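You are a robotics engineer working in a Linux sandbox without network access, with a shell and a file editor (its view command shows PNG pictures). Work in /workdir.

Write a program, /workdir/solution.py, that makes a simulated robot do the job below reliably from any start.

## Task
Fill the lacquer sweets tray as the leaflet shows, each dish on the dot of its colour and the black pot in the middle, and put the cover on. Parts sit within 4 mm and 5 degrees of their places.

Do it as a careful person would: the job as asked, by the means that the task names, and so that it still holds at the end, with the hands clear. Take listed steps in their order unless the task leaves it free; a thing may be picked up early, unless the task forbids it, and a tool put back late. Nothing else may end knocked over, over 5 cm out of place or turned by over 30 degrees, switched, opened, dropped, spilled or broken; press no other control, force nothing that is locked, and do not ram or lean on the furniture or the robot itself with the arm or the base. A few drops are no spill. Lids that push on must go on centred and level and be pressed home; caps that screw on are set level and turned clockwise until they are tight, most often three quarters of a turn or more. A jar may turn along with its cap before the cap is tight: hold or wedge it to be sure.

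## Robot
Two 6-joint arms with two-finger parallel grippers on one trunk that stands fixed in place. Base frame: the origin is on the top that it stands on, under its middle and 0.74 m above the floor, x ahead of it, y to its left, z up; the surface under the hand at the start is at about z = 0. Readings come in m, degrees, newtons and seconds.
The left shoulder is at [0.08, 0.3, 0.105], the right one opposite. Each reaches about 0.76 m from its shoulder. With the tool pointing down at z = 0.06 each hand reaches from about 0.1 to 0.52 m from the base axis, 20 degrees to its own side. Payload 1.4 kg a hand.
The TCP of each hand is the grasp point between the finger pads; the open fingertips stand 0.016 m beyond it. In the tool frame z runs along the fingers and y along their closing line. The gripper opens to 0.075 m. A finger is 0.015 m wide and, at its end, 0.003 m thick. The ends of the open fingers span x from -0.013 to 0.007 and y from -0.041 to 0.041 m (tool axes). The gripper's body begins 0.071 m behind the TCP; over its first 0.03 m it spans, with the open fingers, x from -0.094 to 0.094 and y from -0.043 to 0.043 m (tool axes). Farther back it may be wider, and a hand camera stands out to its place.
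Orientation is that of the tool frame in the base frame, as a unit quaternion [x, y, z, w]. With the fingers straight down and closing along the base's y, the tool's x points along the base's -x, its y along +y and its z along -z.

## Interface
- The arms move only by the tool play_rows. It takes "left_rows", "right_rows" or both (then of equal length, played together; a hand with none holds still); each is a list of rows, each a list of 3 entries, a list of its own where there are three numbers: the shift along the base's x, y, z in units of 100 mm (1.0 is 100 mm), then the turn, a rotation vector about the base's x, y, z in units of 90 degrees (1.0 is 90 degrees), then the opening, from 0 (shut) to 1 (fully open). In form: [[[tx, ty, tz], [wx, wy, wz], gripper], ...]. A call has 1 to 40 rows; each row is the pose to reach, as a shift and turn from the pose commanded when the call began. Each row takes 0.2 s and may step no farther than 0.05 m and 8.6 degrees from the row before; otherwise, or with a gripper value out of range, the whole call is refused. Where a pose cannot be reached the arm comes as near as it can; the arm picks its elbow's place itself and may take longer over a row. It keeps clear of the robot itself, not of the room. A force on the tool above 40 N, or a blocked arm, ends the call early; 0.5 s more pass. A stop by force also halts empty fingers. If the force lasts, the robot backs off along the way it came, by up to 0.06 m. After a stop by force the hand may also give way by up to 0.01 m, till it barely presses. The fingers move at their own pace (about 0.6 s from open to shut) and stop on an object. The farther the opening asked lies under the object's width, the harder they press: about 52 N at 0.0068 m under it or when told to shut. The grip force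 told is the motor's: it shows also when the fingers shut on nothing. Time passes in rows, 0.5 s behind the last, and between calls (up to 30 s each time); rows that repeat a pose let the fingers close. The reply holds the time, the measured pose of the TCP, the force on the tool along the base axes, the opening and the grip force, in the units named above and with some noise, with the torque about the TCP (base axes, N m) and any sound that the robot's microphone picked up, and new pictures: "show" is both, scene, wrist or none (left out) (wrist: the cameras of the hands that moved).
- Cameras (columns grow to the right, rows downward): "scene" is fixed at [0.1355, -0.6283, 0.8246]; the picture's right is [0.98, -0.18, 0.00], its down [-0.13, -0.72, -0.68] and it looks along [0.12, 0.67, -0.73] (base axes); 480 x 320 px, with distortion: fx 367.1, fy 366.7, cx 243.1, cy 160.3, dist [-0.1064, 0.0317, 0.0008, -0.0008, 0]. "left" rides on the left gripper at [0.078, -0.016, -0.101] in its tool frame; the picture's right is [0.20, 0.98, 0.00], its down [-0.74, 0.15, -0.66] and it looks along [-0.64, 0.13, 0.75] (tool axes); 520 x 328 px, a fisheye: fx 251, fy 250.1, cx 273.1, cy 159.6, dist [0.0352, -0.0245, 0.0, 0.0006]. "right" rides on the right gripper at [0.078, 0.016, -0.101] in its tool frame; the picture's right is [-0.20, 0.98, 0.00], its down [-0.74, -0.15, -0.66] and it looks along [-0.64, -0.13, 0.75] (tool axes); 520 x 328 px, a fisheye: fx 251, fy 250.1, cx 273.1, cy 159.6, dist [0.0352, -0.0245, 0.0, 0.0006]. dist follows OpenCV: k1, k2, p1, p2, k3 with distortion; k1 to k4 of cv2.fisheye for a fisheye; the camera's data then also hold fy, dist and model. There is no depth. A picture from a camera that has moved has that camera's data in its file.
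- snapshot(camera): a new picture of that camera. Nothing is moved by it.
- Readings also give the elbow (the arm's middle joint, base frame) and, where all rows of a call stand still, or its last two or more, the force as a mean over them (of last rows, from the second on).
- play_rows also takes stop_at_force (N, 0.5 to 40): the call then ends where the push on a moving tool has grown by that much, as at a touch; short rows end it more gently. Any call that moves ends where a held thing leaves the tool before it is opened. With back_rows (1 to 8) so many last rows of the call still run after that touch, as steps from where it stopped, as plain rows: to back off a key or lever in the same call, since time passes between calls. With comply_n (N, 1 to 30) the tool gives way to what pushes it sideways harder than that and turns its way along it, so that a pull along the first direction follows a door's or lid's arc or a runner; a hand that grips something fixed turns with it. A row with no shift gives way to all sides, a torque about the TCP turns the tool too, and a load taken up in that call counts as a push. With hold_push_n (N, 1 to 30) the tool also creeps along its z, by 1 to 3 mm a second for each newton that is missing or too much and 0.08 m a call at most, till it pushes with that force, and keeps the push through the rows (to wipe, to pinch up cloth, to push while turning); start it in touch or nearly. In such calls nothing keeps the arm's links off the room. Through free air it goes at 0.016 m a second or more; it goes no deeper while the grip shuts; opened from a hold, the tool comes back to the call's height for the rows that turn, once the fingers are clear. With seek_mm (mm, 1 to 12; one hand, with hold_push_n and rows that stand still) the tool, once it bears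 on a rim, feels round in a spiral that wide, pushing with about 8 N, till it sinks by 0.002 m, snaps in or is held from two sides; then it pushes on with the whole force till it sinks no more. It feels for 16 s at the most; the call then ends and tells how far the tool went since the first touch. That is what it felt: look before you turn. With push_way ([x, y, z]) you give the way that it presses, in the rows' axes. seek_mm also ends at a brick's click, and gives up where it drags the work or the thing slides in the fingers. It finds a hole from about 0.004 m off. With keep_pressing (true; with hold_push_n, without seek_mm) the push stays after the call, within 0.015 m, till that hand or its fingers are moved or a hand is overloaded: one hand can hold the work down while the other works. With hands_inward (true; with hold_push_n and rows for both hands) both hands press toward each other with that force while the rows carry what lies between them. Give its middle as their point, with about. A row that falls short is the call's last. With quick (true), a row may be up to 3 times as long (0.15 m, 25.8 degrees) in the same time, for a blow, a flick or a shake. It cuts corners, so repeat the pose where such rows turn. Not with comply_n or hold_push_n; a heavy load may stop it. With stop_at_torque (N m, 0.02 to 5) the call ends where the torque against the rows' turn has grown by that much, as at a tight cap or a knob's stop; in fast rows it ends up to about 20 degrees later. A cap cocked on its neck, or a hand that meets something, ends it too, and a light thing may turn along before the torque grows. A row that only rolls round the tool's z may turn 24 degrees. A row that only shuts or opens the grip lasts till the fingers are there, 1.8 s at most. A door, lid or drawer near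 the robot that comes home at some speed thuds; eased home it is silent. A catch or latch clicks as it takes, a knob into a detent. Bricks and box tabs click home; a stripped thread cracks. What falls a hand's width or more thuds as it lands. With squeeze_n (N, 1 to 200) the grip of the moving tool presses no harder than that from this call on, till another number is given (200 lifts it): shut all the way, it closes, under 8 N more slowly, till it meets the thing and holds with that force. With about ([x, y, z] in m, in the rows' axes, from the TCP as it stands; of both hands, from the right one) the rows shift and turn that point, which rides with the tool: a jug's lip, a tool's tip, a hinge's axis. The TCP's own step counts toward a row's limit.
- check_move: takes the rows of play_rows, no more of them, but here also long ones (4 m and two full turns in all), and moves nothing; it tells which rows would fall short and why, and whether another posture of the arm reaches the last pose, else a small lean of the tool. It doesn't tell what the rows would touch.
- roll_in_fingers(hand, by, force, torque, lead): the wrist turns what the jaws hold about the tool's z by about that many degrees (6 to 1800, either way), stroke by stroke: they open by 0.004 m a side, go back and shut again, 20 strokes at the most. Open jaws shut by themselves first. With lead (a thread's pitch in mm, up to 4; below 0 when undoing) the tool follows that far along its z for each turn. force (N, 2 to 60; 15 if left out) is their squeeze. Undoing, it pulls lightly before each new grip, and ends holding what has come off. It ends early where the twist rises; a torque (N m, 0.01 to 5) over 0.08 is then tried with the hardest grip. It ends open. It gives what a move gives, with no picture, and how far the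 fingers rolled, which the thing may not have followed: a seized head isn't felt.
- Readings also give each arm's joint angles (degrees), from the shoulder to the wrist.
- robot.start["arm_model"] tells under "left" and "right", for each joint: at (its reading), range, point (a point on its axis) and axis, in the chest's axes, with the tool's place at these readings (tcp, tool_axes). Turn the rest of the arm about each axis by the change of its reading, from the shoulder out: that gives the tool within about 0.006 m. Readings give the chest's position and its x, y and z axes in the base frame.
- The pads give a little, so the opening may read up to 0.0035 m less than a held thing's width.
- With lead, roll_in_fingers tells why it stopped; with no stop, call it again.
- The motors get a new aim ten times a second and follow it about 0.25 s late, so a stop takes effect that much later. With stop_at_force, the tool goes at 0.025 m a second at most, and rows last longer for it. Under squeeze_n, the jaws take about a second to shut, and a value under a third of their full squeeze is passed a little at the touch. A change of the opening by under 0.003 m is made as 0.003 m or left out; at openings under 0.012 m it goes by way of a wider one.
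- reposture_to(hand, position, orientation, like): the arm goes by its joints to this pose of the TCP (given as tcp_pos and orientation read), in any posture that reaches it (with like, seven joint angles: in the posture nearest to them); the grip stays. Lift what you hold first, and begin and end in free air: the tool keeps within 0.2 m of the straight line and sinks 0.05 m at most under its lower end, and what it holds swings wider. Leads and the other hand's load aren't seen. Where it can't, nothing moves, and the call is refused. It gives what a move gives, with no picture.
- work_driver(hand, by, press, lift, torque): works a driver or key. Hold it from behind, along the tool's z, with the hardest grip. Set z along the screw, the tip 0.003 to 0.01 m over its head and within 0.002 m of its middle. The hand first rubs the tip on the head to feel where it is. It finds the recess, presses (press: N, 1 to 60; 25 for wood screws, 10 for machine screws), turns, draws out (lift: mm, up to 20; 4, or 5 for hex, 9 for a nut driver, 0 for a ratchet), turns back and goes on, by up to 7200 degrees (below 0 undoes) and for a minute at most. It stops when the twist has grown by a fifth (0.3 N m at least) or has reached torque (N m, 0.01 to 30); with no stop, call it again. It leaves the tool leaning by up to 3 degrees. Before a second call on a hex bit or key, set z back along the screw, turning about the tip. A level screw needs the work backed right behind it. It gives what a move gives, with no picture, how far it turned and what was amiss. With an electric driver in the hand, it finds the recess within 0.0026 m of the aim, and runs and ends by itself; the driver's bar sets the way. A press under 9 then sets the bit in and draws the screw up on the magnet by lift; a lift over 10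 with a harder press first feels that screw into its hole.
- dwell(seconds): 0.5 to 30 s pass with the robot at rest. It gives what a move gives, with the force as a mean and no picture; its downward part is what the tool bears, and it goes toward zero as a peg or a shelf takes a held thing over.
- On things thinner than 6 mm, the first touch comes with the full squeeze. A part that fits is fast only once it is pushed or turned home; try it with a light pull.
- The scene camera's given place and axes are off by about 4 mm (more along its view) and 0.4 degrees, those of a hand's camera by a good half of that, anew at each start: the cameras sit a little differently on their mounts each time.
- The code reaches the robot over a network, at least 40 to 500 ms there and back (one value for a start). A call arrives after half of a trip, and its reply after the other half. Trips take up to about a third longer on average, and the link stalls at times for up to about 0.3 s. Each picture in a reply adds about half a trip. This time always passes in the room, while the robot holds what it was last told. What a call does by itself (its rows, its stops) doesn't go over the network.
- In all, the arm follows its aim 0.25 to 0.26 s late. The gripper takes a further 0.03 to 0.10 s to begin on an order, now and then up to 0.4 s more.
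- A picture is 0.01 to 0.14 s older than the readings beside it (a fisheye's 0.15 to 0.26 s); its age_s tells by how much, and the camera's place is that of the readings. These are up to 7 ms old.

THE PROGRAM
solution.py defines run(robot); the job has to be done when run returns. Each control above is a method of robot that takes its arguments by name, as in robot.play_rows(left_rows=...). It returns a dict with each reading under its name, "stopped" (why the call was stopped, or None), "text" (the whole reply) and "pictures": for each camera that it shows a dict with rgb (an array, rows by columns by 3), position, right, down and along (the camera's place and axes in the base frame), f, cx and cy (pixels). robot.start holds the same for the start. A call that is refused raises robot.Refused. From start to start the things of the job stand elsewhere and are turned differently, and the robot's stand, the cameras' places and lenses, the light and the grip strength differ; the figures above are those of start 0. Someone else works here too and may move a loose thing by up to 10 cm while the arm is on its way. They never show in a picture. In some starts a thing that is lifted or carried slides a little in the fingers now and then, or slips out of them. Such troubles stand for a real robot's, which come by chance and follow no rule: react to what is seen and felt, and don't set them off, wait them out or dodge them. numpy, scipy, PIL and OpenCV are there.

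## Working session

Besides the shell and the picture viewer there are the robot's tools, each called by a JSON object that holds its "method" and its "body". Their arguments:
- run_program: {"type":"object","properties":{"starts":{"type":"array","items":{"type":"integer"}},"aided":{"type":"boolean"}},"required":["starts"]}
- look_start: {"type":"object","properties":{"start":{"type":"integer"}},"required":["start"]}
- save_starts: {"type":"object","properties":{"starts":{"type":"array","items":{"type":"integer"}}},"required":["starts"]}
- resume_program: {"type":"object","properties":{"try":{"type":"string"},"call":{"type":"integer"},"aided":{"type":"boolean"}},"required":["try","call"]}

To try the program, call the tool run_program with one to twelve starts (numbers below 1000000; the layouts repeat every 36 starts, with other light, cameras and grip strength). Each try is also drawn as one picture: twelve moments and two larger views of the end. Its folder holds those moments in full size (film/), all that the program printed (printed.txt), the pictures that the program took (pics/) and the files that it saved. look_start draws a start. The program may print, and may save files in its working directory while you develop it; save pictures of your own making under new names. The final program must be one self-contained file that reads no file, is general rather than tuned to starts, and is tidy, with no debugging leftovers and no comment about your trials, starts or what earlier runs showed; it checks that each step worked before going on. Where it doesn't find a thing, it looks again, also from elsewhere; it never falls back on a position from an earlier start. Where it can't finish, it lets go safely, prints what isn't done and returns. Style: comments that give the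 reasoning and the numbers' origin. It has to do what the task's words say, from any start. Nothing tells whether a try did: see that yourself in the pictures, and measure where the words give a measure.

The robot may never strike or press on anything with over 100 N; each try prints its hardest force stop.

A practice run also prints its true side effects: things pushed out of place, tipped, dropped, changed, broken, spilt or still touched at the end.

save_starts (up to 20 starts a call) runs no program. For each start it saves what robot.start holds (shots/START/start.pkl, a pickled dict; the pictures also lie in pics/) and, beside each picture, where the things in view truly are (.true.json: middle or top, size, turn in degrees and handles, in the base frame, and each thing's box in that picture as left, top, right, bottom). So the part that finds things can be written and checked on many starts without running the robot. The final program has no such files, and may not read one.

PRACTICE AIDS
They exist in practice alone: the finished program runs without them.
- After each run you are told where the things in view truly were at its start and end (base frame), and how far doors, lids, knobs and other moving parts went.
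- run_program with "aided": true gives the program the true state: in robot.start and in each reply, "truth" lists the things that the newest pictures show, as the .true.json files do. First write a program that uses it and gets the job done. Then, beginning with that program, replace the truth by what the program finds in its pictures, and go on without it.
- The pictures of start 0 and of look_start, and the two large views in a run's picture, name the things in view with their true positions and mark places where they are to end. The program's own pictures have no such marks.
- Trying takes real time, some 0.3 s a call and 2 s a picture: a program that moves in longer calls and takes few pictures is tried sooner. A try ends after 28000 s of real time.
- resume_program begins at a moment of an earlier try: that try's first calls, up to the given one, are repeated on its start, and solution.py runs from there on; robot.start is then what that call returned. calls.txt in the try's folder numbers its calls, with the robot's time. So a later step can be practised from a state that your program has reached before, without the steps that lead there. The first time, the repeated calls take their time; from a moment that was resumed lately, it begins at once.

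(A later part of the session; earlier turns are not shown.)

```bash
cd /workdir && cat parts/30_vision.py parts/40_estimate.py
```

```text
# ---------------------------------------------------------------- seeing

TABLE_LOW, TABLE_HIGH = np.array([-0.04, -0.72]), np.array([0.74, 0.72])  # where things can stand


def ramp(value, zero, one):
    return np.clip((value - zero) / (one - zero), 0, 1)


def pick(image, pixels):
    """The image's values at fractional pixel positions."""
    flat = pixels.reshape(-1, 2).astype(np.float32)
    grid = np.zeros((-(-len(flat) // 1024) * 1024, 2), np.float32)  # remap wants a modest 2-D grid
    grid[:len(flat)] = flat
    values = cv2.remap(image, grid.reshape(-1, 1024, 2), None, cv2.INTER_LINEAR)
    return values.reshape(len(grid), -1)[:len(flat)].reshape(pixels.shape[:-1] + image.shape[2:])


def finger(width, sign):
    """One finger in the tool frame: a wedge that leans back toward the wrist's roll axis."""
    corners = [(0.007, 0, 0.016), (-0.003, 0, 0.016), (0.007, 0.003, 0.016), (-0.003, 0.003, 0.016),
               (-0.014, 0, 0.006), (0.022, 0, -0.071), (0.022, 0.019, -0.066),
               (-0.062, 0, -0.062), (-0.045, 0.030, -0.071)]
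    return Solid([(x, sign * (width / 2 + y), z) for x, y, z in corners])


class View:
    """One picture, with the camera's pose and a map of how well each pixel matches each colour."""

    TABLE = np.array([100.0, 135.0, 105.0])  # the green top under neutral light
    RAYS = {}

    def __init__(self, picture):
        self.focus = np.array([picture["f"], picture["fy"]])
        self.centre = np.array([picture["cx"], picture["cy"]])
        self.lens, self.fisheye = np.array(picture["dist"], float), picture["model"] == "fisheye"
        axes = np.array([picture["right"], picture["down"], picture["along"]], float).T
        self.read = shift(*picture["position"])
        self.read[:3, :3] = Rotation.from_matrix(axes).as_matrix()
        self.pose = self.read
        self.hand, self.q = None, None  # the arm that took it, and its joint readings
        self.carried = []               # shape and pose (camera frame) of a part in the fingers
        self.rgb = picture["rgb"].astype(np.float32)
        self.rays = self.pixel_rays()
        self.open = np.ones(self.rgb.shape[:2], np.float32)  # zero where the robot is in the way
        self.open[:3], self.open[-3:], self.open[:, :3], self.open[:, -3:] = 0, 0, 0, 0
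        if self.fisheye:
            self.open[self.rays[..., 2] < np.cos(58 * DEG)] = 0  # the lens's dark border

    def project(self, points):
        """Pixels of points in the camera's frame."""
        k = self.lens
        if self.fisheye:
            radius = np.hypot(points[..., 0], points[..., 1]) + 1e-12
            angle = np.minimum(np.arctan2(radius, points[..., 2]), 1.5)
            s = angle * angle
            bent = angle * (1 + s * (k[0] + s * (k[1] + s * (k[2] + s * k[3]))))
            return points[..., :2] * (bent / radius)[..., None] * self.focus + self.centre
        flat = np.clip(points[..., :2] / np.maximum(points[..., 2:], 1e-3), -1.5, 1.5)
        x, y, s = flat[..., 0], flat[..., 1], (flat ** 2).sum(-1)
        gain = 1 + s * (k[0] + s * (k[1] + s * k[4]))
        return np.stack([x * gain + 2 * k[2] * x * y + k[3] * (s + 2 * x * x),
                         y * gain + 2 * k[3] * x * y + k[2] * (s + 2 * y * y)], -1) * self.focus + self.centre

    def pixel_rays(self):
        key = (*self.focus, *self.centre, *self.lens)
        if key not in self.RAYS:
            height, width = self.rgb.shape[:2]
            pixels = np.dstack(np.meshgrid(np.arange(width), np.arange(height))).reshape(-1, 1, 2)
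            K = np.array([[self.focus[0], 0, self.centre[0]], [0, self.focus[1], self.centre[1]], [0, 0, 1]])
            undistort = cv2.fisheye.undistortPoints if self.fisheye else cv2.undistortPoints
            flat = undistort(pixels.astype(float), K, self.lens).reshape(height, width, 2)
            self.RAYS[key] = unit(np.dstack([flat, np.ones((height, width))]))
        return self.RAYS[key]

    def ground(self, z):
        """Where each pixel's ray meets the level z."""
        rays = self.rays @ self.pose[:3, :3].T
        return self.pose[:2, 3] + rays[..., :2] * (self.pose[2, 3] - z) / np.maximum(-rays[..., 2:], 1e-3)

    def mask(self, solid, T, grow):
        """Pixels covered by a solid at the pose T in the camera's frame."""
        corners = apply(T, solid.corners)
        t = np.linspace(0, 1, 7)[:, None, None, None]
        points = (corners[:, None] * t + corners[None] * (1 - t)).reshape(-1, 3)  # edges look curved
        points = points[points[:, 2] > 0.01]
        covered = np.zeros(self.open.shape, np.uint8)
        if len(points) > 2:
            hull = cv2.convexHull(self.project(points).round().astype(np.int32))
            cv2.fillConvexPoly(covered, hull, 1)
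            if grow:
                cv2.polylines(covered, [hull], True, 1, 2 * grow)
        return covered > 0

    def classify(self):
        """Balance the colours on the table, then rate each pixel. Glare only adds white, so
        hue is trusted more than saturation or brightness."""
        smooth = cv2.GaussianBlur(self.rgb, (0, 0), 0.7)
        ground = self.ground(0)
        on_top = (np.abs(ground - [0.33, 0]) < [0.33, 0.65]).all(-1) & (self.open > 0)
        share = smooth / (smooth.sum(-1, keepdims=True) + 1)
        greenish = (on_top & (share[..., 1] > share[..., 0] + 0.02) & (share[..., 1] > share[..., 2] + 0.03)
                    & (share[..., 0] > 0.24) & (smooth[..., 1] > 45))
        top = np.median(smooth[greenish], 0) if greenish.sum() > 500 else self.TABLE
        gain = (self.TABLE / top).astype(np.float32)
        self.image = smooth * gain
        hsv = cv2.cvtColor(cv2.GaussianBlur(self.rgb, (0, 0), 1.0) * gain, cv2.COLOR_RGB2HSV)
        hue, sat, value = hsv[..., 0], hsv[..., 1], hsv[..., 2] / self.TABLE[1]

        def near(centre, full, none):
            return ramp(np.abs(wrap(hue - centre, 360)), none, full)

        vivid = ramp(sat * value, 0.06, 0.13)
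        maps = dict(
            red=near(357, 12, 22) * ramp(sat, 0.15, 0.40) * vivid,
            yellow=near(50, 9, 19) * ramp(sat, 0.25, 0.50) * vivid,
            green=near(140, 25, 40) * ramp(sat, 0.33, 0.52) * vivid,
            orange=near(23, 8, 16) * ramp(sat, 0.25, 0.50) * vivid,
            blue=near(213, 20, 40) * ramp(sat, 0.25, 0.50) * vivid,
            white=ramp(sat, 0.20, 0.10) * ramp(value, 0.35, 0.55),
            black=ramp(value, 0.45, 0.25) * ramp(sat * value, 0.16, 0.09),
            table=near(128, 25, 45) * ramp(sat, 0.06, 0.14) * ramp(sat, 0.52, 0.38) * ramp(value, 0.2, 0.35),
            gold=near(38, 14, 30) * ramp(sat, 0.25, 0.50) * vivid,
            light=np.log(value + 0.1))
        maps["none"] = 1 - np.maximum(maps["table"], maps["black"] * 0.5)
        self.maps = np.stack([maps[colour] for colour in COLOURS]).astype(np.float32)
        return self

    def rate(self, colour, pixels):
        """How well each pixel matches the colour that goes with it."""
        height, width = self.open.shape
        stacked = np.clip(pixels, 0, [width - 1, height - 1])
        stacked[..., 1] += colour * height
        return pick(self.maps.reshape(-1, width), stacked)

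    def shows(self, points, others):
        """Which points (in the camera's frame) are in the picture and not behind other things."""
        shows = pick(self.open, self.project(points)) > 0.99
        for shape, T in others:
            back = inv(T)
            for solid in shape.screens:  # slightly shrunk, so that nothing hides its own edges
                shows &= ~solid.hides(back[:3, 3], apply(back, points), -0.0003)
        return shows


def match(view, shape, poses):
    """How well a part at each of these poses (camera frame) explains the colours, from 0 to 1.
    Hidden points count as a little evidence against, so that nothing is found where it cannot be seen."""
    eyes = -np.einsum("nij,ni->nj", poses[:, :3, :3], poses[:, :3, 3])
    score = 1
    for samples in (shape.patches, shape.halo):
        pixels = view.project(apply(poses, samples["point"]))
        weight = samples.facing(eyes) * samples["weight"]
        rating, shown = view.rate(samples["colour"], pixels), pick(view.open, pixels)
        if samples is shape.halo:
            rating = 0.5 * (1 - rating) + 0.5 * view.rate(COLOURS.index("table"), pixels)
        score = score * (weight * shown * rating).sum(1) / ((weight * (0.8 * shown + 0.2)).sum(1) + 1e-9)
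    return score


def search(view, shape, seeds, scatter, rng):
    """Best pose near the seeds: keep the best, scatter copies of them ever less, and repeat."""
    poses = np.array(seeds)
    for narrowing in (1, 0.7, 0.5, 0.3, 0.2, 0.1):
        copies = poses[rng.integers(len(poses), size=max(500, 2 * len(poses)))]
        copies[::3] = copies[::3] @ rng.choice(shape.twins, len(copies[::3]))
        copies = copies @ to_pose(rng.normal(size=(len(copies), 6)) * scatter * narrowing)
        poses = np.concatenate([poses, copies])
        scores = match(view, shape, poses)
        poses = poses[np.argsort(-scores)[:25]]
    return poses[0], scores.max()


class Fit:
    """A pose in the camera's frame, its information matrix (part's frame), the share of the
    visible edges that the picture bears out, and their summed weight."""

    def __init__(self, pose, information, support, amount):
        self.pose, self.information, self.support, self.amount = pose, information, support, amount
        self.match = 0.0

    def merit(self):
        """Colours and edges both have to agree, on enough of the part."""
        return self.match * self.support * min(1.0, self.amount / 40)


def visible_edges(view, group, T, others):
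    """The edge points of a group that show: place, pixel, direction and normal in the picture
    (toward the side of known colour), colour and weight."""
    rows, screens = [], list(others) + [(shape, T @ place) for shape, place, _ in group]
    for shape, place, trust in group:
        edges, P = shape.edges, T @ place
        points, eye = apply(P, edges["point"]), inv(P)[:3, 3]
        facing = edges.facing(eye)
        keep = facing > 0.03
        keep[keep] = view.shows(points[keep], screens)
        pixels = view.project(points[keep])
        way, side = (view.project(points[keep] + 0.001 * edges[name][keep] @ P[:3, :3].T) - pixels
                     for name in ("way", "side"))
        normal = unit(way)[:, ::-1] * [1, -1]
        normal *= np.sign((normal * side).sum(1))[:, None]
        # Glossy walls seen at a grazing angle mirror their surroundings.
        weight = trust * edges["weight"][keep] * ramp(facing[keep], 0, 0.3)
        rows.append((apply(place, edges["point"][keep]), pixels, way, normal, edges["colour"][keep], weight))
    return [np.concatenate(column) for column in zip(*rows)]


def colour_steps(view, pixels, way, normal, colour, reach):
    """Where along each normal the colour changes fastest, and how much each such step looks
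    like the edge: it has to be clear and to have the part's colour on the right side, with
    another colour or a darker shade of it on the other."""
    offsets = np.arange(-reach - 2.5, reach + 2.6, 0.5)
    line = pixels[:, None] + offsets[:, None] * normal[:, None]
    profile = sum(pick(view.image, line + t * way[:, None]) for t in (-1, 0, 1)) / 3
    rating, light = view.rate(colour[:, None], line), view.rate(COLOURS.index("light"), line)
    step = np.linalg.norm(profile[:, 5:-3] - profile[:, 3:-5], axis=-1)
    left, mid, right = step[:, :-2], step[:, 1:-1], step[:, 2:]
    peak = (mid >= left) & (mid > right)
    where = offsets[5:-5] + 0.25 * (left - right) / np.minimum(left - 2 * mid + right, -1e-6) * peak
    inside, outside = np.s_[:, 9:-1], np.s_[:, 1:-9]
    right_way = np.maximum(ramp(rating[inside] - rating[outside], 0.0, 0.35),
                           ramp(rating[inside], 0.2, 0.8) * ramp(light[inside] - light[outside], 0.05, 0.25))
    return where, peak * ramp(mid, 2, 9) * (0.05 + 0.95 * right_way) * pick(view.open, line[:, 5:-5])


def fit_edges(view, group, start, prior, sigma, others=(), reaches=(8, 6, 4, 3, 2.5, 2.5)):
    """Fit a rigid group of (shape, pose in the group, weight) to the picture's edges.

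    All colour steps within reach pull on an edge point, nearer ones more, and the reach shrinks
    as the pose settles. `prior` with `sigma` holds what the picture does not tell."""
    T = start
    for reach in reaches:
        points, pixels, way, normal, colour, weight = visible_edges(view, group, T, others)
        if len(points) < 12:
            return Fit(T, np.zeros((6, 6)), 0.0, 0.0)
        where, strength = colour_steps(view, pixels, way, normal, colour, reach)
        moved = T @ to_pose(1e-4 * np.eye(6))
        slopes = ((view.project(apply(moved, points)) - pixels) * normal).sum(-1).T / 1e-4
        change, pull = np.zeros(6), np.diag(sigma ** -2.0)
        off_prior = to_vector(inv(prior) @ T)
        for width in np.linspace(reach / 2, reach / 3, 4):
            miss = where - (slopes @ change)[:, None]
            belief = strength * np.exp(-0.5 * (miss / width) ** 2)
            belief /= belief.sum(1, keepdims=True) + 0.15
            # Neighbouring points err together, so each counts as good to only 1.5 px.
            information = (slopes.T * weight * belief.sum(1)) @ slopes / 1.5 ** 2
            gradient = slopes.T @ (weight * (belief * where).sum(1)) / 1.5 ** 2
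            change = np.linalg.solve(information + pull, gradient - pull @ off_prior)
        T = T @ to_pose(change)
    agrees = (strength * (np.abs(miss) < 1.2)).max(1)
    return Fit(T, information, (agrees * weight).sum() / weight.sum(), (agrees * weight).sum())


def fit_in_hand(view, name, tool, seen, fresh):
    """Fit a held part that was last seen at this pose; `tool` is the tool's pose (both in the
    camera's frame). The jaws let it slide only along their faces. Against a background of its own
    colour few of its edges show, so a slide is believed only if it explains clearly more of them."""
    place = inv(tool) @ seen
    group = [(SHAPES[name], place, 1.0)]
    twist = 4 if name == "cover" else 1.2 if fresh else 0.4  # the knob is round
    sliding = np.r_[np.array([twist, 10, twist]) * DEG, 0.008, 0.0025 if fresh else 0.0004, 0.008]
    best = fit_edges(view, group, tool, tool, sliding if fresh else spread(0.3, 0.3, 0.3, 0.3))
    if best.support < 0.8:
        starts = [shift(x, 0, z) @ rot_y(a * DEG) for x, z, a in
                  [(0, 0, 0), (0, 0.006, 0), (0, 0.012, 0), (0.007, 0.003, 0), (-0.007, 0.003, 0),
                   (0, 0.003, 10), (0, 0.003, -10), (0, 0.003, 22), (0, 0.003, -22)]]
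        slid = max((fit_edges(view, group, tool @ start, tool @ start, sliding) for start in starts),
                   key=lambda fit: fit.support)
        if slid.support > 1.15 * best.support + 0.02:
            best = slid
    best.pose = best.pose @ place
    return best


def blobs(view, name, ignore):
    """Likely places of a part: for each blob of its colour, the points of the table under it."""
    colour = {"pot": "black", "cover": "red", "tray": "red"}.get(name, name)
    shape = SHAPES[name]
    ground = view.ground(0.6 * shape.height)
    inside = ((ground > TABLE_LOW) & (ground < TABLE_HIGH)).all(-1)
    mask = (view.maps[COLOURS.index(colour)] > 0.5) & (view.open > 0) & inside & ~ignore
    joined = cv2.morphologyEx(mask.astype(np.uint8), cv2.MORPH_CLOSE, np.ones((5, 5), np.uint8))
    count, labels, stats, _ = cv2.connectedComponentsWithStats(joined)
    found = []
    for label in 1 + np.argsort(-stats[1:, cv2.CC_STAT_AREA])[:5]:
        points = ground[labels == label]
        if len(points) >= 15 and np.ptp(points, axis=0).max() > 0.6 * shape.radius:
            found.append(points)
    return found


# ---------------------------------------------------------------- where things truly are


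class Estimate:
    """Kalman filter over the arms' errors and the places of the things that lie flat on the table.

    The joint readings are off by some degrees, so every fitted part also calibrates the arm that
    saw it. Per arm the state holds constant joint offsets, offsets that hold only near the present
    posture (play and sag), and the camera's slip on its mount; per part x, y and yaw."""

    STEADY = np.array([1.2, 1.2, 1.2, 1.5, 1.8, 3.5]) * DEG
    PASSING = np.array([0.25, 0.35, 0.35, 0.35, 0.3, 0.3]) * DEG
    SLOTS = {name: 36 + 3 * i for i, name in enumerate(STEPS + ["tray"])}

    def __init__(self, mounts):
        self.mounts = mounts
        arm = np.r_[self.STEADY, self.PASSING, spread(0.25, 0.25, 1.5, 1.5)]
        self.x = np.zeros(36 + 3 * len(self.SLOTS))
        self.P = np.diag(np.r_[arm, arm, np.ones(3 * len(self.SLOTS))] ** 2)
        self.posture = {hand: np.zeros(6) for hand in HANDS}

    def offsets(self, hand, x=None):
        i, x = 18 * HANDS.index(hand), self.x if x is None else x
        return x[i:i + 6] + x[i + 6:i + 12]

    def mount(self, hand, x=None):
        i, x = 18 * HANDS.index(hand), self.x if x is None else x
        return self.mounts[hand] @ to_pose(x[i + 12:i + 18])

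    def camera(self, hand, q, x=None):
        return forward(hand, q + self.offsets(hand, x)) @ self.mount(hand, x)

    def part(self, name, x=None):
        i, x = self.SLOTS[name], self.x if x is None else x
        return shift(x[i], x[i + 1]) @ rot_z(x[i + 2])

    def arrive(self, hand, q):
        """The farther the arm has moved, the less of its passing error stays."""
        kept = 0.9 * np.exp(-np.abs(q - self.posture[hand]).max() / (50 * DEG))
        self.posture[hand] = q
        rows = 18 * HANDS.index(hand) + np.arange(6, 12)
        self.x[rows] *= kept
        self.P[rows] *= kept
        self.P[:, rows] *= kept
        self.P[rows, rows] += (1 - kept ** 2) * self.PASSING ** 2

    def put(self, name, T):
        """Start a part afresh at about this pose."""
        rows = self.SLOTS[name] + np.arange(3)
        self.x[rows] = T[0, 3], T[1, 3], yaw_of(T)
        self.P[rows], self.P[:, rows] = 0, 0
        self.P[rows, rows] = 0.05 ** 2, 0.05 ** 2, 0.3 ** 2

    def loosen(self, name):
        """Allow for a part having been nudged."""
        rows = self.SLOTS[name] + np.arange(3)
        self.P[rows, rows] += 0.002 ** 2, 0.002 ** 2, DEG ** 2

    def observe(self, name, hand, q, fit):
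        """Take in a fit, unless it contradicts the state; tell whether it was taken."""
        noise = 4 * np.linalg.inv(fit.information + np.eye(6)) + np.diag(spread(0.4, 0.2, 0.3, 0.4) ** 2)
        if name != "tray":  # small parts give their distance less surely
            sight = unit(inv(fit.pose)[:3, 3])
            noise[3:, 3:] += np.outer(sight, sight) * (0.012 * np.linalg.norm(fit.pose[:3, 3])) ** 2
        seen = fit.pose @ nearest_turn(name, fit.pose, inv(self.camera(hand, q)) @ self.part(name))

        def miss(x):
            return to_vector(inv(seen) @ inv(self.camera(hand, q, x)) @ self.part(name, x))

        residual, H = miss(self.x), np.zeros((6, len(self.x)))
        for i in np.r_[18 * HANDS.index(hand) + np.arange(18), self.SLOTS[name] + np.arange(3)]:
            H[:, i] = (miss(self.x + 1e-5 * np.eye(len(self.x))[i]) - residual) / 1e-5
        S = H @ self.P @ H.T + noise
        if residual @ np.linalg.solve(S, residual) > 30:  # six degrees of freedom
            return False
        gain = np.linalg.solve(S, H @ self.P).T
        self.x -= gain @ residual
        self.P -= gain @ S @ gain.T
        return True


def nearest_turn(name, T, goal):
    """The turn of a symmetric part that brings its pose T nearest to the goal."""
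    period = 2 * np.pi / SHAPES[name].turns
    angle = yaw_of(inv(T) @ goal)
    return rot_z(angle - wrap(angle, period))
```

```bash
cd /workdir && cat parts/50_arm.py parts/60_world.py
```

```text
# ---------------------------------------------------------------- moving

FULL_OPENING = 0.075


class Setback(Exception):
    """A step did not go as planned; the job looks again and plans anew."""


def read_pose(reply, hand):
    T = shift(*reply[hand + "_tcp_pos"])
    T[:3, :3] = Rotation.from_quat(reply[hand + "_orientation"]).as_matrix()
    return T


def gap(A, B):
    """Distance and angle between two poses."""
    v = to_vector(inv(A) @ B)
    return np.linalg.norm(v[3:]), np.linalg.norm(v[:3])


def line(A, B):
    """Closely spaced poses along the straight way from A to B."""
    v = to_vector(inv(A) @ B)
    count = int(max(np.linalg.norm(v[3:]) / 0.008, np.linalg.norm(v[:3]) / (2 * DEG))) + 1
    return list(A @ to_pose(np.outer(np.arange(1, count + 1) / count, v)))


def skin(solid, step):
    """Points all over a solid's surface, for testing clearances."""
    hull, points = ConvexHull(solid.corners), [solid.corners]
    for a, b, c in solid.corners[hull.simplices]:
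        for start, end in zip(*(np.linspace(a, d, 2 + int(np.ptp([a, b, c], axis=0).max() / step)) for d in (b, c))):
            points.append(np.linspace(start, end, 2 + int(np.linalg.norm(end - start) / step)))
    points = np.vstack(points)
    return points[np.unique((points / step).round() + 0.0, axis=0, return_index=True)[1]]


# The gripper's body with its camera, and the wrist behind it (tool frame).
BODY = np.vstack([skin(box((-0.094, 0.100), (-0.046, 0.046), (-0.115, -0.071)), 0.02),
                  skin(box((-0.085, -0.005), (-0.04, 0.04), (-0.27, -0.115)), 0.04)])
FINGER = skin(finger(0, 1), 0.008)


def finger_points(width):
    one = FINGER + [0, width / 2, 0]
    return np.vstack([one, one * [1, -1, 1]])


class Arm:
    """One arm, addressed in true poses: the estimated joint offsets are taken out of every command."""

    def __init__(self, robot, hand, estimate):
        self.robot, self.hand, self.estimate = robot, hand, estimate
        self.opening = FULL_OPENING
        self.held = None          # name of the part in the fingers
        self.held_seen = None     # its pose in the camera's frame
        self.trim = np.zeros(6)   # what friction and load need on top of the command
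        self.read(robot.start)
        # Rows count from the commanded pose, which is known only after an absolute move.
        self.command = read_pose(robot.start, hand)
        self.command[2, 3] = max(self.command[2, 3], 0.135)
        self.read(robot.reposture_to(hand=hand, position=self.command[:3, 3].tolist(),
                                     orientation=robot.start[hand + "_orientation"]))

    def read(self, reply):
        self.q = joints(self.hand, read_pose(reply, self.hand))
        self.width = reply[self.hand + "_grip_width"]

    def tool(self):
        return forward(self.hand, self.q + self.estimate.offsets(self.hand))

    def grasp(self):
        """The tool's pose in the frame of the part that it holds."""
        return inv(self.estimate.mount(self.hand) @ self.held_seen)

    def load(self):
        """Points on the fingers and on what they hold (tool frame)."""
        points = finger_points(max(self.opening, self.width))
        if self.held is None:
            return points
        return np.vstack([points, apply(inv(self.grasp()), skin(SHAPES[self.held].solids[0], 0.02))])

    def slack(self, T):
        """How far the tightest joint stays inside its range at each of these poses."""
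        q = joints(self.hand, T) - self.estimate.offsets(self.hand)
        return np.minimum(q - LOWEST, HIGHEST - q).min(-1)

    def meets_itself(self, T):
        """Whether the robot would stop short of this pose to keep the camera off the upper arm or
        the gripper off the arm's column. The distances are those at which check_move objects."""
        camera, *jaws = apply(T, np.array([[0.087, -0.017 * SIDE[self.hand], -0.118],
                                           [-0.025, 0.017, -0.05], [-0.025, -0.017, -0.05]]))
        if np.linalg.norm((camera - foot(self.hand))[:2]) > 0.3:
            return False
        off_arm = apply(inv(links(self.hand, joints(self.hand, T))[0]), camera[None])[0]
        return np.hypot(*off_arm[:2]) < 0.060 or min(np.hypot(*(p - foot(self.hand))[:2]) for p in jaws) < 0.122

    def raised(self, poses, floor):
        """The poses, lifted where needed to keep the fingers and their load above the floor."""
        poses = np.array(poses)
        poses[..., 2, 3] += np.maximum(floor - apply(poses, self.load())[..., 2].min(-1), 0)
        return poses

    def within_reach(self, poses):
        """The poses, with the fingers swung away from the arm's foot as little as it takes: that is
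        how the wrist's short pitch range reaches high or far. No pose gets lower by it."""
        load, angles, out = self.load(), np.arange(46) * DEG, []
        for T in poses:
            bearing = to_polar(self.hand, T)[0]
            leaned = to_pose(np.outer(angles, [np.sin(bearing), -np.cos(bearing), 0, 0, 0, 0])) @ T
            lowest = (leaned[:, 2, :3] @ load.T).min(1)
            leaned[:, :3, 3] = T[:3, 3] + np.outer(np.maximum(lowest[0] - lowest, 0), UP)
            slack = self.slack(leaned)
            if slack.max() < -2 * DEG:
                raise Setback("a pose is out of reach")
            out.append(leaned[np.minimum(slack, 0).argmax()])
        return np.array(out)

    def move(self, goal, **options):
        """Go straight to a pose nearby."""
        return self.play(self.within_reach(line(self.tool(), goal)), **options)

    def play(self, poses, pace=0.03, pause=2, **options):
        """Follow closely spaced true poses at `pace` metres a row; tell why it stopped, if it did."""
        aims, offsets = [self.command], self.trim - self.estimate.offsets(self.hand)
        for T in poses:
            aims += line(aims[-1], forward(self.hand, joints(self.hand, T) + offsets))
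        rows = [self.command]
        for aim, following in zip(aims[1:], aims[2:]):
            distance, angle = gap(rows[-1], following)
            if distance > pace or angle > min(8, 270 * pace) * DEG:
                rows.append(aim)
        rows = rows[1:] + [aims[-1]] * (1 + pause)
        for first in range(0, len(rows), 40):
            batch = rows[first:first + 40]
            steps = [[(10 * (T[:3, 3] - self.command[:3, 3])).tolist(),
                      (to_vector(T @ inv(self.command))[:3] / (90 * DEG)).tolist(),
                      self.opening / FULL_OPENING] for T in batch]
            reply = self.robot.play_rows(**{self.hand + "_rows": steps}, **options)
            self.read(reply)
            self.command = batch[-1]
            if reply["stopped"]:  # a stopped arm is told to stay where it is
                self.command, self.trim = read_pose(reply, self.hand), np.zeros(6)
                return reply["stopped"]
        return None

    def settle(self, goal, tolerance, tries=3):
        """Friction leaves the arm a millimetre or two short: aim beyond until the readings agree."""
        goal = self.within_reach([goal])[0]
        for _ in range(tries):
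            distance, angle = gap(self.tool(), goal)
            if distance < tolerance and angle < tolerance / 0.07:
                break
            error = joints(self.hand, goal) - self.estimate.offsets(self.hand) - self.q
            self.trim = np.clip(self.trim + 0.8 * error, -2 * DEG, 2 * DEG)
            self.play([goal], pause=1)

    def set_opening(self, width, **options):
        self.opening = min(width, FULL_OPENING)
        self.play([], pause=6 if width == 0 else 3, **options)

    def snapshot(self):
        view = View(self.robot.snapshot(camera=self.hand)["pictures"][self.hand])
        view.hand, view.q = self.hand, joints(self.hand, view.read @ inv(self.estimate.mounts[self.hand]))
        self.q = view.q
        self.estimate.arrive(self.hand, view.q)
        view.pose = self.estimate.camera(self.hand, view.q)
        for sign in (-1, 1):
            view.open[view.mask(finger(self.width, sign), inv(self.estimate.mounts[self.hand]), 4)] = 0
        view.open[view.rays[..., 1] > 0.36] = 0  # the gripper's body
        return view.classify()


# ---------------------------------------------------------------- keeping track of the parts


class World:
    """Where every part is, as the pictures tell it."""

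    def __init__(self, estimate):
        self.estimate = estimate
        self.flat = set()    # parts that lie flat on the table, with their places in the estimate
        self.askew = {}      # poses of the parts that do not
        self.seated = {}     # poses, in the tray's frame, of the parts that are in their places
        self.last_seen = {}  # where the parts were that have gone missing
        self.rng = np.random.default_rng(0)

    def pose(self, name):
        if name in self.seated:
            return self.pose("tray") @ self.seated[name] if "tray" in self.flat else None
        return self.estimate.part(name) if name in self.flat else self.askew.get(name)

    def known(self):
        return [name for name in SHAPES if self.pose(name) is not None]

    def forget(self, name):
        self.flat.discard(name)
        self.askew.pop(name, None)
        self.seated.pop(name, None)

    def lose(self, name, T):
        self.forget(name)
        self.last_seen[name] = T

    def lay(self, name, T):
        self.forget(name)
        self.flat.add(name)
        self.estimate.put(name, T)

    def model(self, name):
        """The shape to search for and the group to fit. Seated parts move with the tray and hide
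        most of it, so they join its group."""
        if name != "tray":
            return SHAPES[name], [(SHAPES[name], np.eye(4), 1.0)]
        shape = tray_shape([part for part in self.seated if part in DOTS])
        return shape, [(shape, np.eye(4), 1.0)] + [(SHAPES[part], T, 0.3) for part, T in self.seated.items()]

    def screens(self, view, name):
        """The other things, which may stand in front of a part."""
        skip = {name, *self.seated} if name == "tray" else {name}
        return view.carried + [(SHAPES[other], inv(view.pose) @ self.pose(other))
                               for other in self.known() if other not in skip]

    def fit(self, view, name, start, prior, sigma, twins=False):
        """Fit a part's edges from this start (camera frame); for a dish, from its twins as well."""
        shape, group = self.model(name)
        fits = []
        for twin in shape.twins if twins and name in DOTS else [np.eye(4)]:
            fits.append(fit_edges(view, group, start @ twin, prior @ twin, sigma, self.screens(view, name)))
            fits[-1].match = match(view, shape, fits[-1].pose[None])[0]
        return max(fits, key=Fit.merit)

    def track(self, view, name):
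        """Fit a part where it is expected; None if it is not there."""
        T = inv(view.pose) @ self.pose(name)
        sigma = spread(2, 6, 15, 6) if name in self.flat else spread(8, 8, 15, 10)
        fit = self.fit(view, name, T, T, sigma)
        if fit.support < 0.7:
            start = search(view, self.model(name)[0], [T], spread(0.7, 5, 8, 2), self.rng)[0]
            prior = T @ rot_z(yaw_of(inv(T) @ start))
            fit = max(fit, self.fit(view, name, start, prior, sigma, twins=True), key=Fit.merit)
        return fit if fit.support > 0.45 and fit.amount > 15 and fit.match > 0.15 else None

    def in_seat(self, view, name, place):
        """Fit a part that should lie in this place of the tray. Most of it is hidden there, so
        a pose off the floor is believed only if it explains clearly more."""
        T = inv(view.pose) @ self.pose("tray") @ place
        flat = self.fit(view, name, T, T, spread(0.7, 3, 3, 0.8))
        free = max(filter(None, [flat, self.track(view, name)]), key=lambda fit: fit.support)
        best = free if free.support > 1.15 * flat.support + 0.02 else flat
        return best if best.support > 0.4 else None

    def taken(self, name, T):
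        """Whether another thing stands here; the sweets in one dish can look like another dish."""
        middle = T[:3, 3] * [1, 1, 0] + 0.003 * UP
        return any(SHAPES[other].solids[0].distance(apply(inv(self.pose(other)), middle[None]))[0] < 0.01
                   for other in self.known() if other not in (name, "leaflet", *self.seated))

    def detect(self, view, name, fallen=False):
        """The best fit of a part anywhere in the picture, or None. A part that has fallen may lie
        on the tray or lean on something."""
        shape = self.model(name)[0]
        ignore = np.zeros(view.open.shape, bool)
        if name not in ("tray", "cover"):
            for other in ["cover", "leaflet"] + ([] if fallen else ["tray"]):
                if self.pose(other) is not None:
                    ignore |= view.mask(SHAPES[other].solids[0], inv(view.pose) @ self.pose(other), 0)
        fits, back = [], inv(view.pose)
        for points in blobs(view, name, ignore):
            seeds = np.zeros((500, 6))
            seeds[:, 2] = self.rng.uniform(-np.pi, np.pi, len(seeds))
            # The blob may be the whole part or only its rim, so try its middle as well as its points.
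            seeds[:, 3:5] = points[self.rng.integers(len(points), size=len(seeds))]
            seeds[::2, 3:5] = points.mean(0) + self.rng.normal(size=(250, 2)) * 0.3 * shape.radius
            seeds[:, 5] = self.rng.uniform(0, 0.045, len(seeds)) * fallen
            scatter = spread(10, 12, 10, 8) if fallen else spread(0.7, 12, 200 * shape.radius, 3)
            T, score = search(view, shape, back @ to_pose(seeds), scatter, self.rng)
            if score > 0.25 and (fallen or not self.taken(name, view.pose @ T)):
                prior = T if fallen else back @ levelled(view.pose @ T)
                sigma = spread(15, 10, 20, 20) if fallen else spread(2, 10, 30, 10)
                fits.append(self.fit(view, name, T, prior, sigma, twins=True))
        return max((fit for fit in fits if fit.merit() > 0.25), key=Fit.merit, default=None)

    def record(self, view, name, fit):
        """Enter a fit: as another look at a part, as its new place, or as a pose off the table."""
        T = view.pose @ fit.pose
        if view.hand is None:  # the scene camera is good for a rough place only
            self.lay(name, T)
            return
        if not (name in self.flat and self.estimate.observe(name, view.hand, view.q, fit)):
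            self.lay(name, T)
            if not self.estimate.observe(name, view.hand, view.q, fit) and name != "tray":
                self.flat.discard(name)
                self.askew[name] = T
        view.pose = self.estimate.camera(view.hand, view.q)

    def in_sight(self, view, name):
        """The share of a part's outline that should show in this picture, if it is near enough."""
        T = inv(view.pose) @ self.pose(name)
        if np.linalg.norm(T[:3, 3]) > 0.45:
            return 0.0
        shape = SHAPES[name]
        return view.shows(apply(T, at_height(shape.outline, shape.height)), self.screens(view, name)).mean()

    def update(self, view, name):
        """Find a part in this picture, where it was or elsewhere; tell whether it was found."""
        fit = self.track(view, name) if self.pose(name) is not None else None
        if fit is None:
            fit = self.detect(view, name)
        if fit is not None:
            self.record(view, name, fit)
        return fit is not None

    def glance(self, view, skip):
        """Check on whatever else is in plain sight, since someone may have moved it."""
        for name in sorted(self.flat - set(skip)):
            if self.in_sight(view, name) > 0.7:
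                self.update(view, name)

    def take_stock(self, views, names):
        """Find parts in a set of pictures. The best find says where a part is; the other finds
        that agree with it calibrate the arms."""
        finds = [(name, view, self.detect(view, name)) for name in names for view in views]
        finds = sorted((find for find in finds if find[2]), key=lambda find: -find[2].merit())
        for name, view, fit in finds:
            T = view.pose @ fit.pose
            if self.pose(name) is None and not self.taken(name, T):
                self.lay(name, T)
            if name in self.flat and view.hand is not None:
                distance, angle = gap(T @ nearest_turn(name, T, self.pose(name)), self.pose(name))
                if distance < 0.06 and angle < 15 * DEG:
                    self.estimate.arrive(view.hand, view.q)
                    self.estimate.observe(name, view.hand, view.q, fit)
                    for other in views:
                        if other.hand is not None:
                            other.pose = self.estimate.camera(other.hand, other.q)

    def find_leaflet(self, views):
        """It only has to be kept clear of, so a coarse grid over the far side of the table will do."""
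        grid = np.array([(0, 0, yaw * DEG, x, y, 0) for yaw in range(-114, -65, 6)
                         for x in np.arange(0.52, 0.74, 0.01) for y in np.arange(-0.4, 0.4, 0.02)])
        poses = to_pose(grid)
        scores = sum(match(view, SHAPES["leaflet"], inv(view.pose) @ poses) ** 2 for view in views)
        if scores.max() > 0.15:
            self.askew["leaflet"] = poses[scores.argmax()]
```

```bash
cd /workdir && cat parts/70_plan.py parts/80_job.py
```

```text
# ---------------------------------------------------------------- planning

# The post between the arms, and each arm's base plate and column.
FIXTURES = [prism(hexagon(0.052), 0, 0.07), prism(hexagon(0.030), 0, 0.6)]
for _x, _y, _ in map(foot, HANDS):
    FIXTURES += [box((_x - 0.04, _x + 0.04), (_y - 0.10, _y + 0.10), (0, 0.02)),
                 prism(hexagon(0.035) + [_x, _y], 0, 0.10)]

EMPTY_FLOOR = 0.11  # empty fingers travel above the tallest loose thing, the cover's knob
SHAFT = 0.036       # the last of the way down lies between dishes, and has to be level
RELAY_COST = 3.0    # setting a part down for a new grip counts as much as a grip tilted by 35 degrees


class Grip:
    """The ways to hold a part: tool poses in its frame, each with a cost that grows with its tilt.

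    The fingers reach only `depth` below the top, so that they stay some millimetres above the
    tray's rim (for a dish), the dishes (for the pot) or the window (for the cover's knob)."""

    def __init__(self, top, depth, width, opening, turns):
        self.top, self.width, self.opening = top, width, opening
        self.release = width + 0.010
        pad, poses, costs = skin(finger(0, 1), 0.002), [], []
        for tilt in np.arange(-45, 46, 5) * DEG:
            points = apply(DOWN @ rot_y(tilt), pad)
            lowest = points[:, 2].min()
            touching = points[points[:, 2] < lowest + depth, 0]
            centred = shift(-(touching.min() + touching.max()) / 2, 0, top - depth - lowest)
            for turn in np.arange(turns) * 2 * np.pi / turns:
                poses.append(rot_z(turn) @ centred @ DOWN @ rot_y(tilt))
                costs.append((tilt / (20 * DEG)) ** 2)
        self.poses, self.costs = np.array(poses), np.array(costs)


GRIPS = dict.fromkeys(DOTS, Grip(DISH_TOP, 0.015, 0.056, FULL_OPENING, 2))  # by its two parallel walls
GRIPS.update(pot=Grip(POT_TOP, 0.014, 0.050, 0.070, 6), cover=Grip(KNOB_TOP, 0.018, 0.022, 0.045, 12))


class Planner:
    """Chooses arms, grips, places to set a part down, and ways between them."""

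    def __init__(self, world, arms):
        self.world, self.arms = world, arms

    def clearance(self, points, skip):
        """The least distance of each set of points from the fixtures and the known things."""
        least = np.min([solid.distance(points).min(-1) for solid in FIXTURES], axis=0)
        for name in self.world.known():
            if name != skip:
                local = apply(inv(self.world.pose(name)), points)
                for solid in SHAPES[name].solids:
                    least = np.minimum(least, solid.distance(local).min(-1))
        return least

    def body_room(self, poses, skip):
        points = apply(poses, BODY)
        return np.minimum(self.clearance(points, skip), points[..., 2].min(-1))

    def strain(self, arm, poses, margin=2 * DEG):
        """A cost for coming near the joints' limits; infinite within the margin."""
        slack = arm.slack(poses)
        return np.where(slack < margin, np.inf, 1.5 * ramp(slack, 10 * DEG, 0) ** 2)

    def crowding(self, arm, poses, opening, name, cost):
        """Add to each finite cost one for the hand's coming near other things."""
        cost, possible = cost.copy(), np.isfinite(cost)
        if possible.any():
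            fingers = self.clearance(apply(poses[possible], finger_points(opening)), name)
            room = np.minimum(fingers, self.body_room(poses[possible], name) / 4)
            blocked = (room < 0.0015) | [arm.meets_itself(T) for T in poses[possible]]
            cost[possible] += np.where(blocked, np.inf, ramp(room, 0.005, 0))
        return cost

    def seats(self, name):
        turns = SHAPES[name].turns
        return np.array([self.world.pose("tray") @ seat(name) @ rot_z(2 * np.pi * k / turns) for k in range(turns)])

    def seat_costs(self, arm, name, grasps, margin=2 * DEG):
        """The cost of seating a part, by grasp and by turn of the part."""
        poses = self.seats(name) @ grasps[:, None]
        cost = np.maximum(self.strain(arm, poses, margin), self.strain(arm, shift(z=SHAFT) @ poses, margin))
        return self.crowding(arm, poses, GRIPS[name].release, name, cost)

    def spots(self, name):
        """Free places on the table, each with the cost of seating the part from there."""
        shape, grip = SHAPES[name], GRIPS[name]
        places = np.array([(x, y, 0) for x in np.arange(0.14, 0.52, 0.025) for y in np.arange(-0.45, 0.46, 0.025)])
        circle = at_height(hexagon(shape.radius), 0.005)
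        room = self.clearance(places[:, None] + np.vstack([circle, circle / 2]), name)
        yaws = np.arange(0, 360 / shape.turns, 20) * DEG
        free = room > 0.02
        spots = to_pose([(0, 0, yaw, *place) for place in places[free] for yaw in yaws] or np.zeros((0, 6)))
        onward = np.full(len(spots), np.inf)
        for arm in self.arms:
            costs = grip.costs + self.seat_costs(arm, name, grip.poses).min(1)
            for grasp, cost in zip(grip.poses[np.isfinite(costs)], costs[np.isfinite(costs)]):
                onward = np.minimum(onward, cost + self.strain(arm, spots @ grasp, 4 * DEG))
        onward += np.repeat(ramp(room[free], 0.07, 0.02), len(yaws))
        return spots[np.isfinite(onward)], onward[np.isfinite(onward)]

    def choose(self, name, avoid):
        """The arm and the tool's pose (part's frame) for picking a part up, and the grasp that
        results. At the edge of its reach the hand may lean sideways: the jaws then right the part."""
        grip, options, relay = GRIPS[name], [], None
        leans = np.array([0, -5, 5, -10, 10, -15, 15]) * DEG
        picks = grip.poses[:, None] @ np.array([rot_x(lean) for lean in leans])
        for with_relay in (False, True):
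            if with_relay:
                if options and min(option[0] for option in options) < RELAY_COST:
                    break
                relay = self.spots(name)
            for arm in self.arms:
                poses = self.world.pose(name) @ picks
                cost = grip.costs[:, None] + (leans / (4 * DEG)) ** 2 + self.strain(arm, poses)
                for i in np.flatnonzero(np.isfinite(cost).any(1)):
                    if with_relay:
                        onward = self.strain(arm, relay[0] @ grip.poses[i], 4 * DEG) + relay[1]
                        cost[i] += RELAY_COST + onward.min(initial=np.inf)
                    else:
                        cost[i] += self.seat_costs(arm, name, grip.poses[i:i + 1]).min()
                for hand, failed in avoid:  # try another way than one that has just failed
                    alike = np.linalg.norm(to_vector(inv(failed) @ grip.poses)[:, :3], axis=1) < 8 * DEG
                    cost[alike] += 2 * (hand == arm.hand)
                cost = self.crowding(arm, poses, grip.opening, name, cost)
                i, k = np.unravel_index(cost.argmin(), cost.shape)
                options.append((cost[i, k], arm, picks[i, k], grip.poses[i]))
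        cost, *choice = min(options, key=lambda option: option[0])
        if not np.isfinite(cost):
            raise Setback("no grip reaches both the part and its place")
        return choice

    def spot_for(self, arm):
        """Where to set down a part that cannot be seated as it is held."""
        name, grasp = arm.held, arm.grasp()
        spots, cost = self.spots(name)
        cost = cost + self.strain(arm, spots @ grasp) + 3 * np.linalg.norm(spots[:, :3, 3] - arm.tool()[:3, 3], axis=1)
        best = np.argsort(cost)[:100]
        cost = self.crowding(arm, spots[best] @ grasp, GRIPS[name].opening, name, cost[best])
        if not np.isfinite(cost).any():
            raise Setback("no free place to set the part down")
        return spots[best[cost.argmin()]]

    def floor(self, arm, poses):
        """How high a way has to keep. A load goes no higher than it must, but it allows for things
        near the way having been moved into it."""
        if arm.held is None:
            return EMPTY_FLOOR
        floor, reach = 0.055, SHAPES[arm.held].radius + 0.10
        for name in set(self.world.known()) - {"leaflet"}:
            T = self.world.pose(name)
            for solid in SHAPES[name].solids:
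                corners = apply(T, solid.corners)
                if np.linalg.norm(poses[:, None, :2, 3] - corners[:, :2], axis=-1).min() < reach:
                    floor = max(floor, corners[:, 2].max() + 0.018)
        return floor

    def way(self, arm, goal):
        """Up, across and down. The way across bends in or out where the leaflet or the post is near."""
        start = arm.tool()
        a, b = to_polar(arm.hand, start), to_polar(arm.hand, goal)
        steps = np.linspace(0, 1, 2 + int((np.abs(b - a) / [0.04, 0.015, 0.015, 0.06, 0.06, 0.06]).max()))
        best, most = None, 0.0
        for bend in (0, -0.05, 0.05, -0.10, 0.10, -0.18):
            across = np.array([from_polar(arm.hand, *(a + s * (b - a) + [0, bend * np.sin(np.pi * s), 0, 0, 0, 0]))
                               for s in steps])
            across = arm.raised(across, self.floor(arm, across))
            try:
                up, across, down = map(arm.within_reach, (line(start, across[0]), across, line(across[-1], goal)))
            except Setback:
                continue
            room = np.minimum(self.body_room(across, None), self.clearance(apply(across, arm.load()), None))
            if room.min() > most:
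                best, most = [*up, *across, *down], room.min()
            if most > min(0.015, room[0], room[-1]) - 0.002:
                break
        if best is None:
            raise Setback("no clear way")
        return best


# ---------------------------------------------------------------- the job

# Bearing (degrees, toward the arm's own side) and distance of the places from which each hand
# looks over the table. The last is also where it waits, out of the other arm's way.
LOOKOUTS = [(0, 0.33), (-40, 0.32), (-70, 0.16), (-25, 0.16), (20, 0.16), (35, 0.32), (65, 0.16)]
LOOKOUT_HEIGHT = 0.15
SQUEEZE = 30   # N; firm on rigid lacquer, and well under the gripper's most
TOUCH = 15     # N; above the joints' friction, which also shows as force
ATTEMPTS = 14  # per part; a relay or a part that was moved each take one


class Job:
    def __init__(self, robot):
        self.robot = robot
        mounts = {hand: inv(read_pose(robot.start, hand)) @ View(robot.start["pictures"][hand]).read
                  for hand in HANDS}
        self.estimate = Estimate(mounts)
        self.arms = [Arm(robot, hand, self.estimate) for hand in HANDS]
        self.world = World(self.estimate)
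        self.planner = Planner(self.world, self.arms)
        self.working = list(self.arms)  # the arms that are not parked
        self.failed = []                # picks of the present part that went wrong
        self.surveys = 0

    # ------------------------------------------------------------ getting about

    def lookout(self, arm, bearing, distance):
        return from_polar(arm.hand, SIDE[arm.hand] * bearing * DEG, distance, LOOKOUT_HEIGHT)

    def follow(self, arm, goal):
        arm.trim = np.zeros(6)
        stopped = arm.play(self.planner.way(arm, goal))
        if stopped:
            raise Setback(stopped)

    def park(self, arm):
        if arm in self.working:
            self.follow(arm, self.lookout(arm, *LOOKOUTS[-1]))
            self.working.remove(arm)

    def travel(self, arm, goal):
        """Only one arm at a time is over the table."""
        for other in self.arms:
            if other is not arm:
                self.park(other)
        self.working = [arm]
        self.follow(arm, goal)

    def approach(self, arm, goal, tolerance):
        stopped = arm.move(goal, pace=0.015)
        if stopped:
            raise Setback(stopped)
        arm.settle(goal, tolerance)

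    # ------------------------------------------------------------ looking

    def look(self, arm, fresh=False):
        """A picture from the hand, which also measures anew how a part sits in the fingers."""
        view = arm.snapshot()
        if arm.held is not None:
            fit = fit_in_hand(view, arm.held, inv(self.estimate.mount(arm.hand)), arm.held_seen, fresh)
            if fit.support > 0.3:
                arm.held_seen = fit.pose
            view.carried = [(SHAPES[arm.held], arm.held_seen)]
            for solid in SHAPES[arm.held].screens:
                view.open[view.mask(solid, arm.held_seen, 2)] = 0
        return view

    def survey(self):
        """Look over the whole table for what is missing, from other bearings each time."""
        views, turn = [], (0, 17, -12)[self.surveys % 3]
        self.surveys += 1
        for arm in self.arms:
            for bearing, distance in LOOKOUTS:
                self.travel(arm, self.lookout(arm, bearing + turn, distance))
                views.append(self.look(arm))
            if turn == 0:
                self.working.remove(arm)
        views.append(View(self.robot.snapshot(camera="scene")["pictures"]["scene"]).classify())
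        absent = {*self.world.known(), *self.world.seated, *(arm.held for arm in self.arms)}
        self.world.take_stock(views, [name for name in ("tray", "cover") if name not in absent])
        if "leaflet" not in absent:
            self.world.find_leaflet(views)
        self.world.take_stock(views, [name for name in STEPS[:-1] if name not in absent])

    def locate(self, name):
        """Look for a missing part: round where it was last, then everywhere."""
        if self.world.pose(name) is not None:
            return
        if name in self.world.last_seen:
            near = self.world.last_seen[name]
            arm = min(self.arms, key=lambda arm: to_polar(arm.hand, near)[1] + 0.1 * (arm not in self.working))
            bearing, distance = to_polar(arm.hand, near)[:2]
            # The camera sees best what lies 5 to 10 cm beyond the fingers.
            for short, aside in ((0.07, 0), (0.17, 0), (0.10, 0.10), (0.10, -0.10), (-0.03, 0)):
                place = bearing + aside / max(distance, 0.2), np.clip(distance - short, 0.13, 0.42)
                self.travel(arm, from_polar(arm.hand, *place, LOOKOUT_HEIGHT))
                if self.world.update(self.look(arm), name):
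                    return
        self.survey()
        if self.world.pose(name) is None:
            raise Setback(f"the {name} is nowhere to be seen")

    def confirm(self, arm, name, planned):
        """Look at a part that a plan relies on; give its pose, turned to match the planned one."""
        view = self.look(arm)
        if not self.world.update(view, name):
            self.world.lose(name, planned)
            raise Setback(f"the {name} is no longer there")
        self.world.glance(view, [name])
        T = self.world.pose(name)
        T = T @ nearest_turn(name, T, planned)
        distance, angle = gap(T, planned)
        if distance > 0.025 or angle > 12 * DEG:
            raise Setback(f"the {name} has moved")
        return T

    # ------------------------------------------------------------ handling

    def pick(self, name):
        grip = GRIPS[name]
        arm, pick, grasp = self.planner.choose(name, self.failed)
        T = self.world.pose(name)
        arm.opening = grip.opening
        self.travel(arm, arm.raised(T @ pick, max(EMPTY_FLOOR, T[2, 3] + grip.top + 0.035)))
        T = self.confirm(arm, name, T)
        if arm.slack(T @ pick) < 0:
            raise Setback("the grip is out of reach")
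        self.failed.append((arm.hand, grasp))
        self.approach(arm, arm.raised(T @ pick, T[2, 3] + grip.top + 0.012), 0.003)
        T = self.confirm(arm, name, T)
        self.approach(arm, arm.raised(T @ pick, T[2, 3] + grip.top + 0.006), 0.002)
        if arm.move(T @ pick, pace=0.005, stop_at_force=TOUCH):
            raise Setback("the fingers met something on the way down")
        arm.settle(T @ pick, 0.0012)
        if gap(arm.tool(), T @ pick)[0] > 0.005:
            raise Setback("the fingers did not get to the grip")
        arm.set_opening(0, squeeze_n=SQUEEZE)
        if abs(arm.width - grip.width) > 0.006:
            raise Setback("the fingers did not close on the part")
        arm.held, arm.held_seen = name, inv(grasp @ self.estimate.mount(arm.hand))
        self.world.lose(name, T)
        self.approach(arm, shift(z=0.03) @ arm.tool(), 0.01)
        self.look(arm, fresh=True)
        self.failed.pop()
        return arm

    def let_go(self, arm):
        """Open just enough, since neighbours are near, and rise straight up."""
        name, T = arm.held, arm.tool() @ inv(arm.grasp())
        arm.set_opening(GRIPS[name].release)
        arm.held = None
        self.world.forget(name)
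        self.world.askew[name] = T
        self.approach(arm, arm.raised(arm.tool(), T[2, 3] + GRIPS[name].top + 0.035), 0.01)

    def set_down(self, arm):
        """Put the part on a free place on the table, to be taken anew."""
        name, spot = arm.held, self.planner.spot_for(arm)
        self.travel(arm, shift(z=0.03) @ spot @ arm.grasp())
        self.world.glance(self.look(arm), [])
        self.approach(arm, shift(z=0.012) @ spot @ arm.grasp(), 0.002)
        arm.move(shift(z=-0.004) @ spot @ arm.grasp(), pace=0.005, stop_at_force=TOUCH)
        self.let_go(arm)
        self.world.lay(name, self.world.pose(name))
        self.world.update(self.look(arm), name)

    def insert(self, arm, turn):
        """Lower the part into its place in steps. The part and the tray show in the same picture,
        so the arm's own errors drop out of the comparison."""
        name, tray = arm.held, self.world.pose("tray")
        place = seat(name) @ rot_z(2 * np.pi * turn / SHAPES[name].turns)

        def above(height):
            return shift(z=height) @ tray @ place @ arm.grasp()

        self.travel(arm, above(0.07))
        # First over the neighbours' tops, then just over the rim.
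        for height in (0.045, 0.021):
            tray = self.confirm(arm, "tray", tray)
            if arm.slack(above(0)) < -1 * DEG:
                raise Setback("the place is out of reach")
            self.approach(arm, above(height), 0.001)
        for _ in range(3):
            tray = self.confirm(arm, "tray", tray)
            self.approach(arm, above(0.018), 0.0006)
            arm.move(above(-0.002), pace=0.005, stop_at_force=TOUCH)
            self.estimate.loosen("tray")
            tray = self.confirm(arm, "tray", tray)
            if (arm.tool() @ inv(arm.grasp()))[2, 3] < FLOOR + 0.004:
                break
            self.approach(arm, above(0.021), 0.002)
        self.let_go(arm)
        self.estimate.loosen("tray")
        self.inspect(arm, name, place)

    def inspect(self, arm, name, place):
        """Count a part as seated only if a picture shows it so."""
        view = self.look(arm)
        self.world.update(view, "tray")
        fit = self.world.in_seat(view, name, place)
        if fit is None:
            self.world.lose(name, self.world.pose(name))
            raise Setback(f"the {name} does not show in the tray")
        T = self.world.askew[name] = view.pose @ fit.pose
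        off = to_vector(inv(self.world.pose("tray") @ place) @ T)
        if np.hypot(*off[3:5]) < 0.003 and off[5] < 0.004 and np.abs(off[:3]).max() < 4 * DEG:
            self.world.forget(name)
            self.world.seated[name] = place

    def regroup(self):
        """After a setback: find out whether the fingers still hold their part, and clear empty ones."""
        for arm in self.working:
            if arm.held is not None and arm.width < GRIPS[arm.held].width / 2:
                self.world.lose(arm.held, arm.tool())
                arm.held = None
            if arm.held is None and arm.opening == 0:
                arm.set_opening(FULL_OPENING)

    def bring(self, name):
        """Get one part into its place, planning anew after each setback; tell whether it is there."""
        self.failed = []
        for _ in range(ATTEMPTS):
            try:
                self.locate("tray")
                arm = next((arm for arm in self.arms if arm.held == name), None)
                if arm is None:
                    self.locate(name)
                    arm = self.pick(name)
                costs = self.planner.seat_costs(arm, name, arm.grasp()[None], margin=0)[0]
                if np.isfinite(costs).any():
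                    self.insert(arm, costs.argmin())
                else:
                    self.set_down(arm)
            except Setback as setback:
                print(f"{name}: {setback}")
                self.regroup()
            if name in self.world.seated:
                return True
        return False

    def do(self):
        self.survey()
        for name in STEPS:
            if not self.bring(name):
                break
        for arm in self.arms:
            self.park(arm)
        undone = [name for name in STEPS if name not in self.world.seated]
        print("Not in place: " + ", ".join(undone) if undone else "The tray is filled and covered.")


def run(robot):
    Job(robot).do()
```

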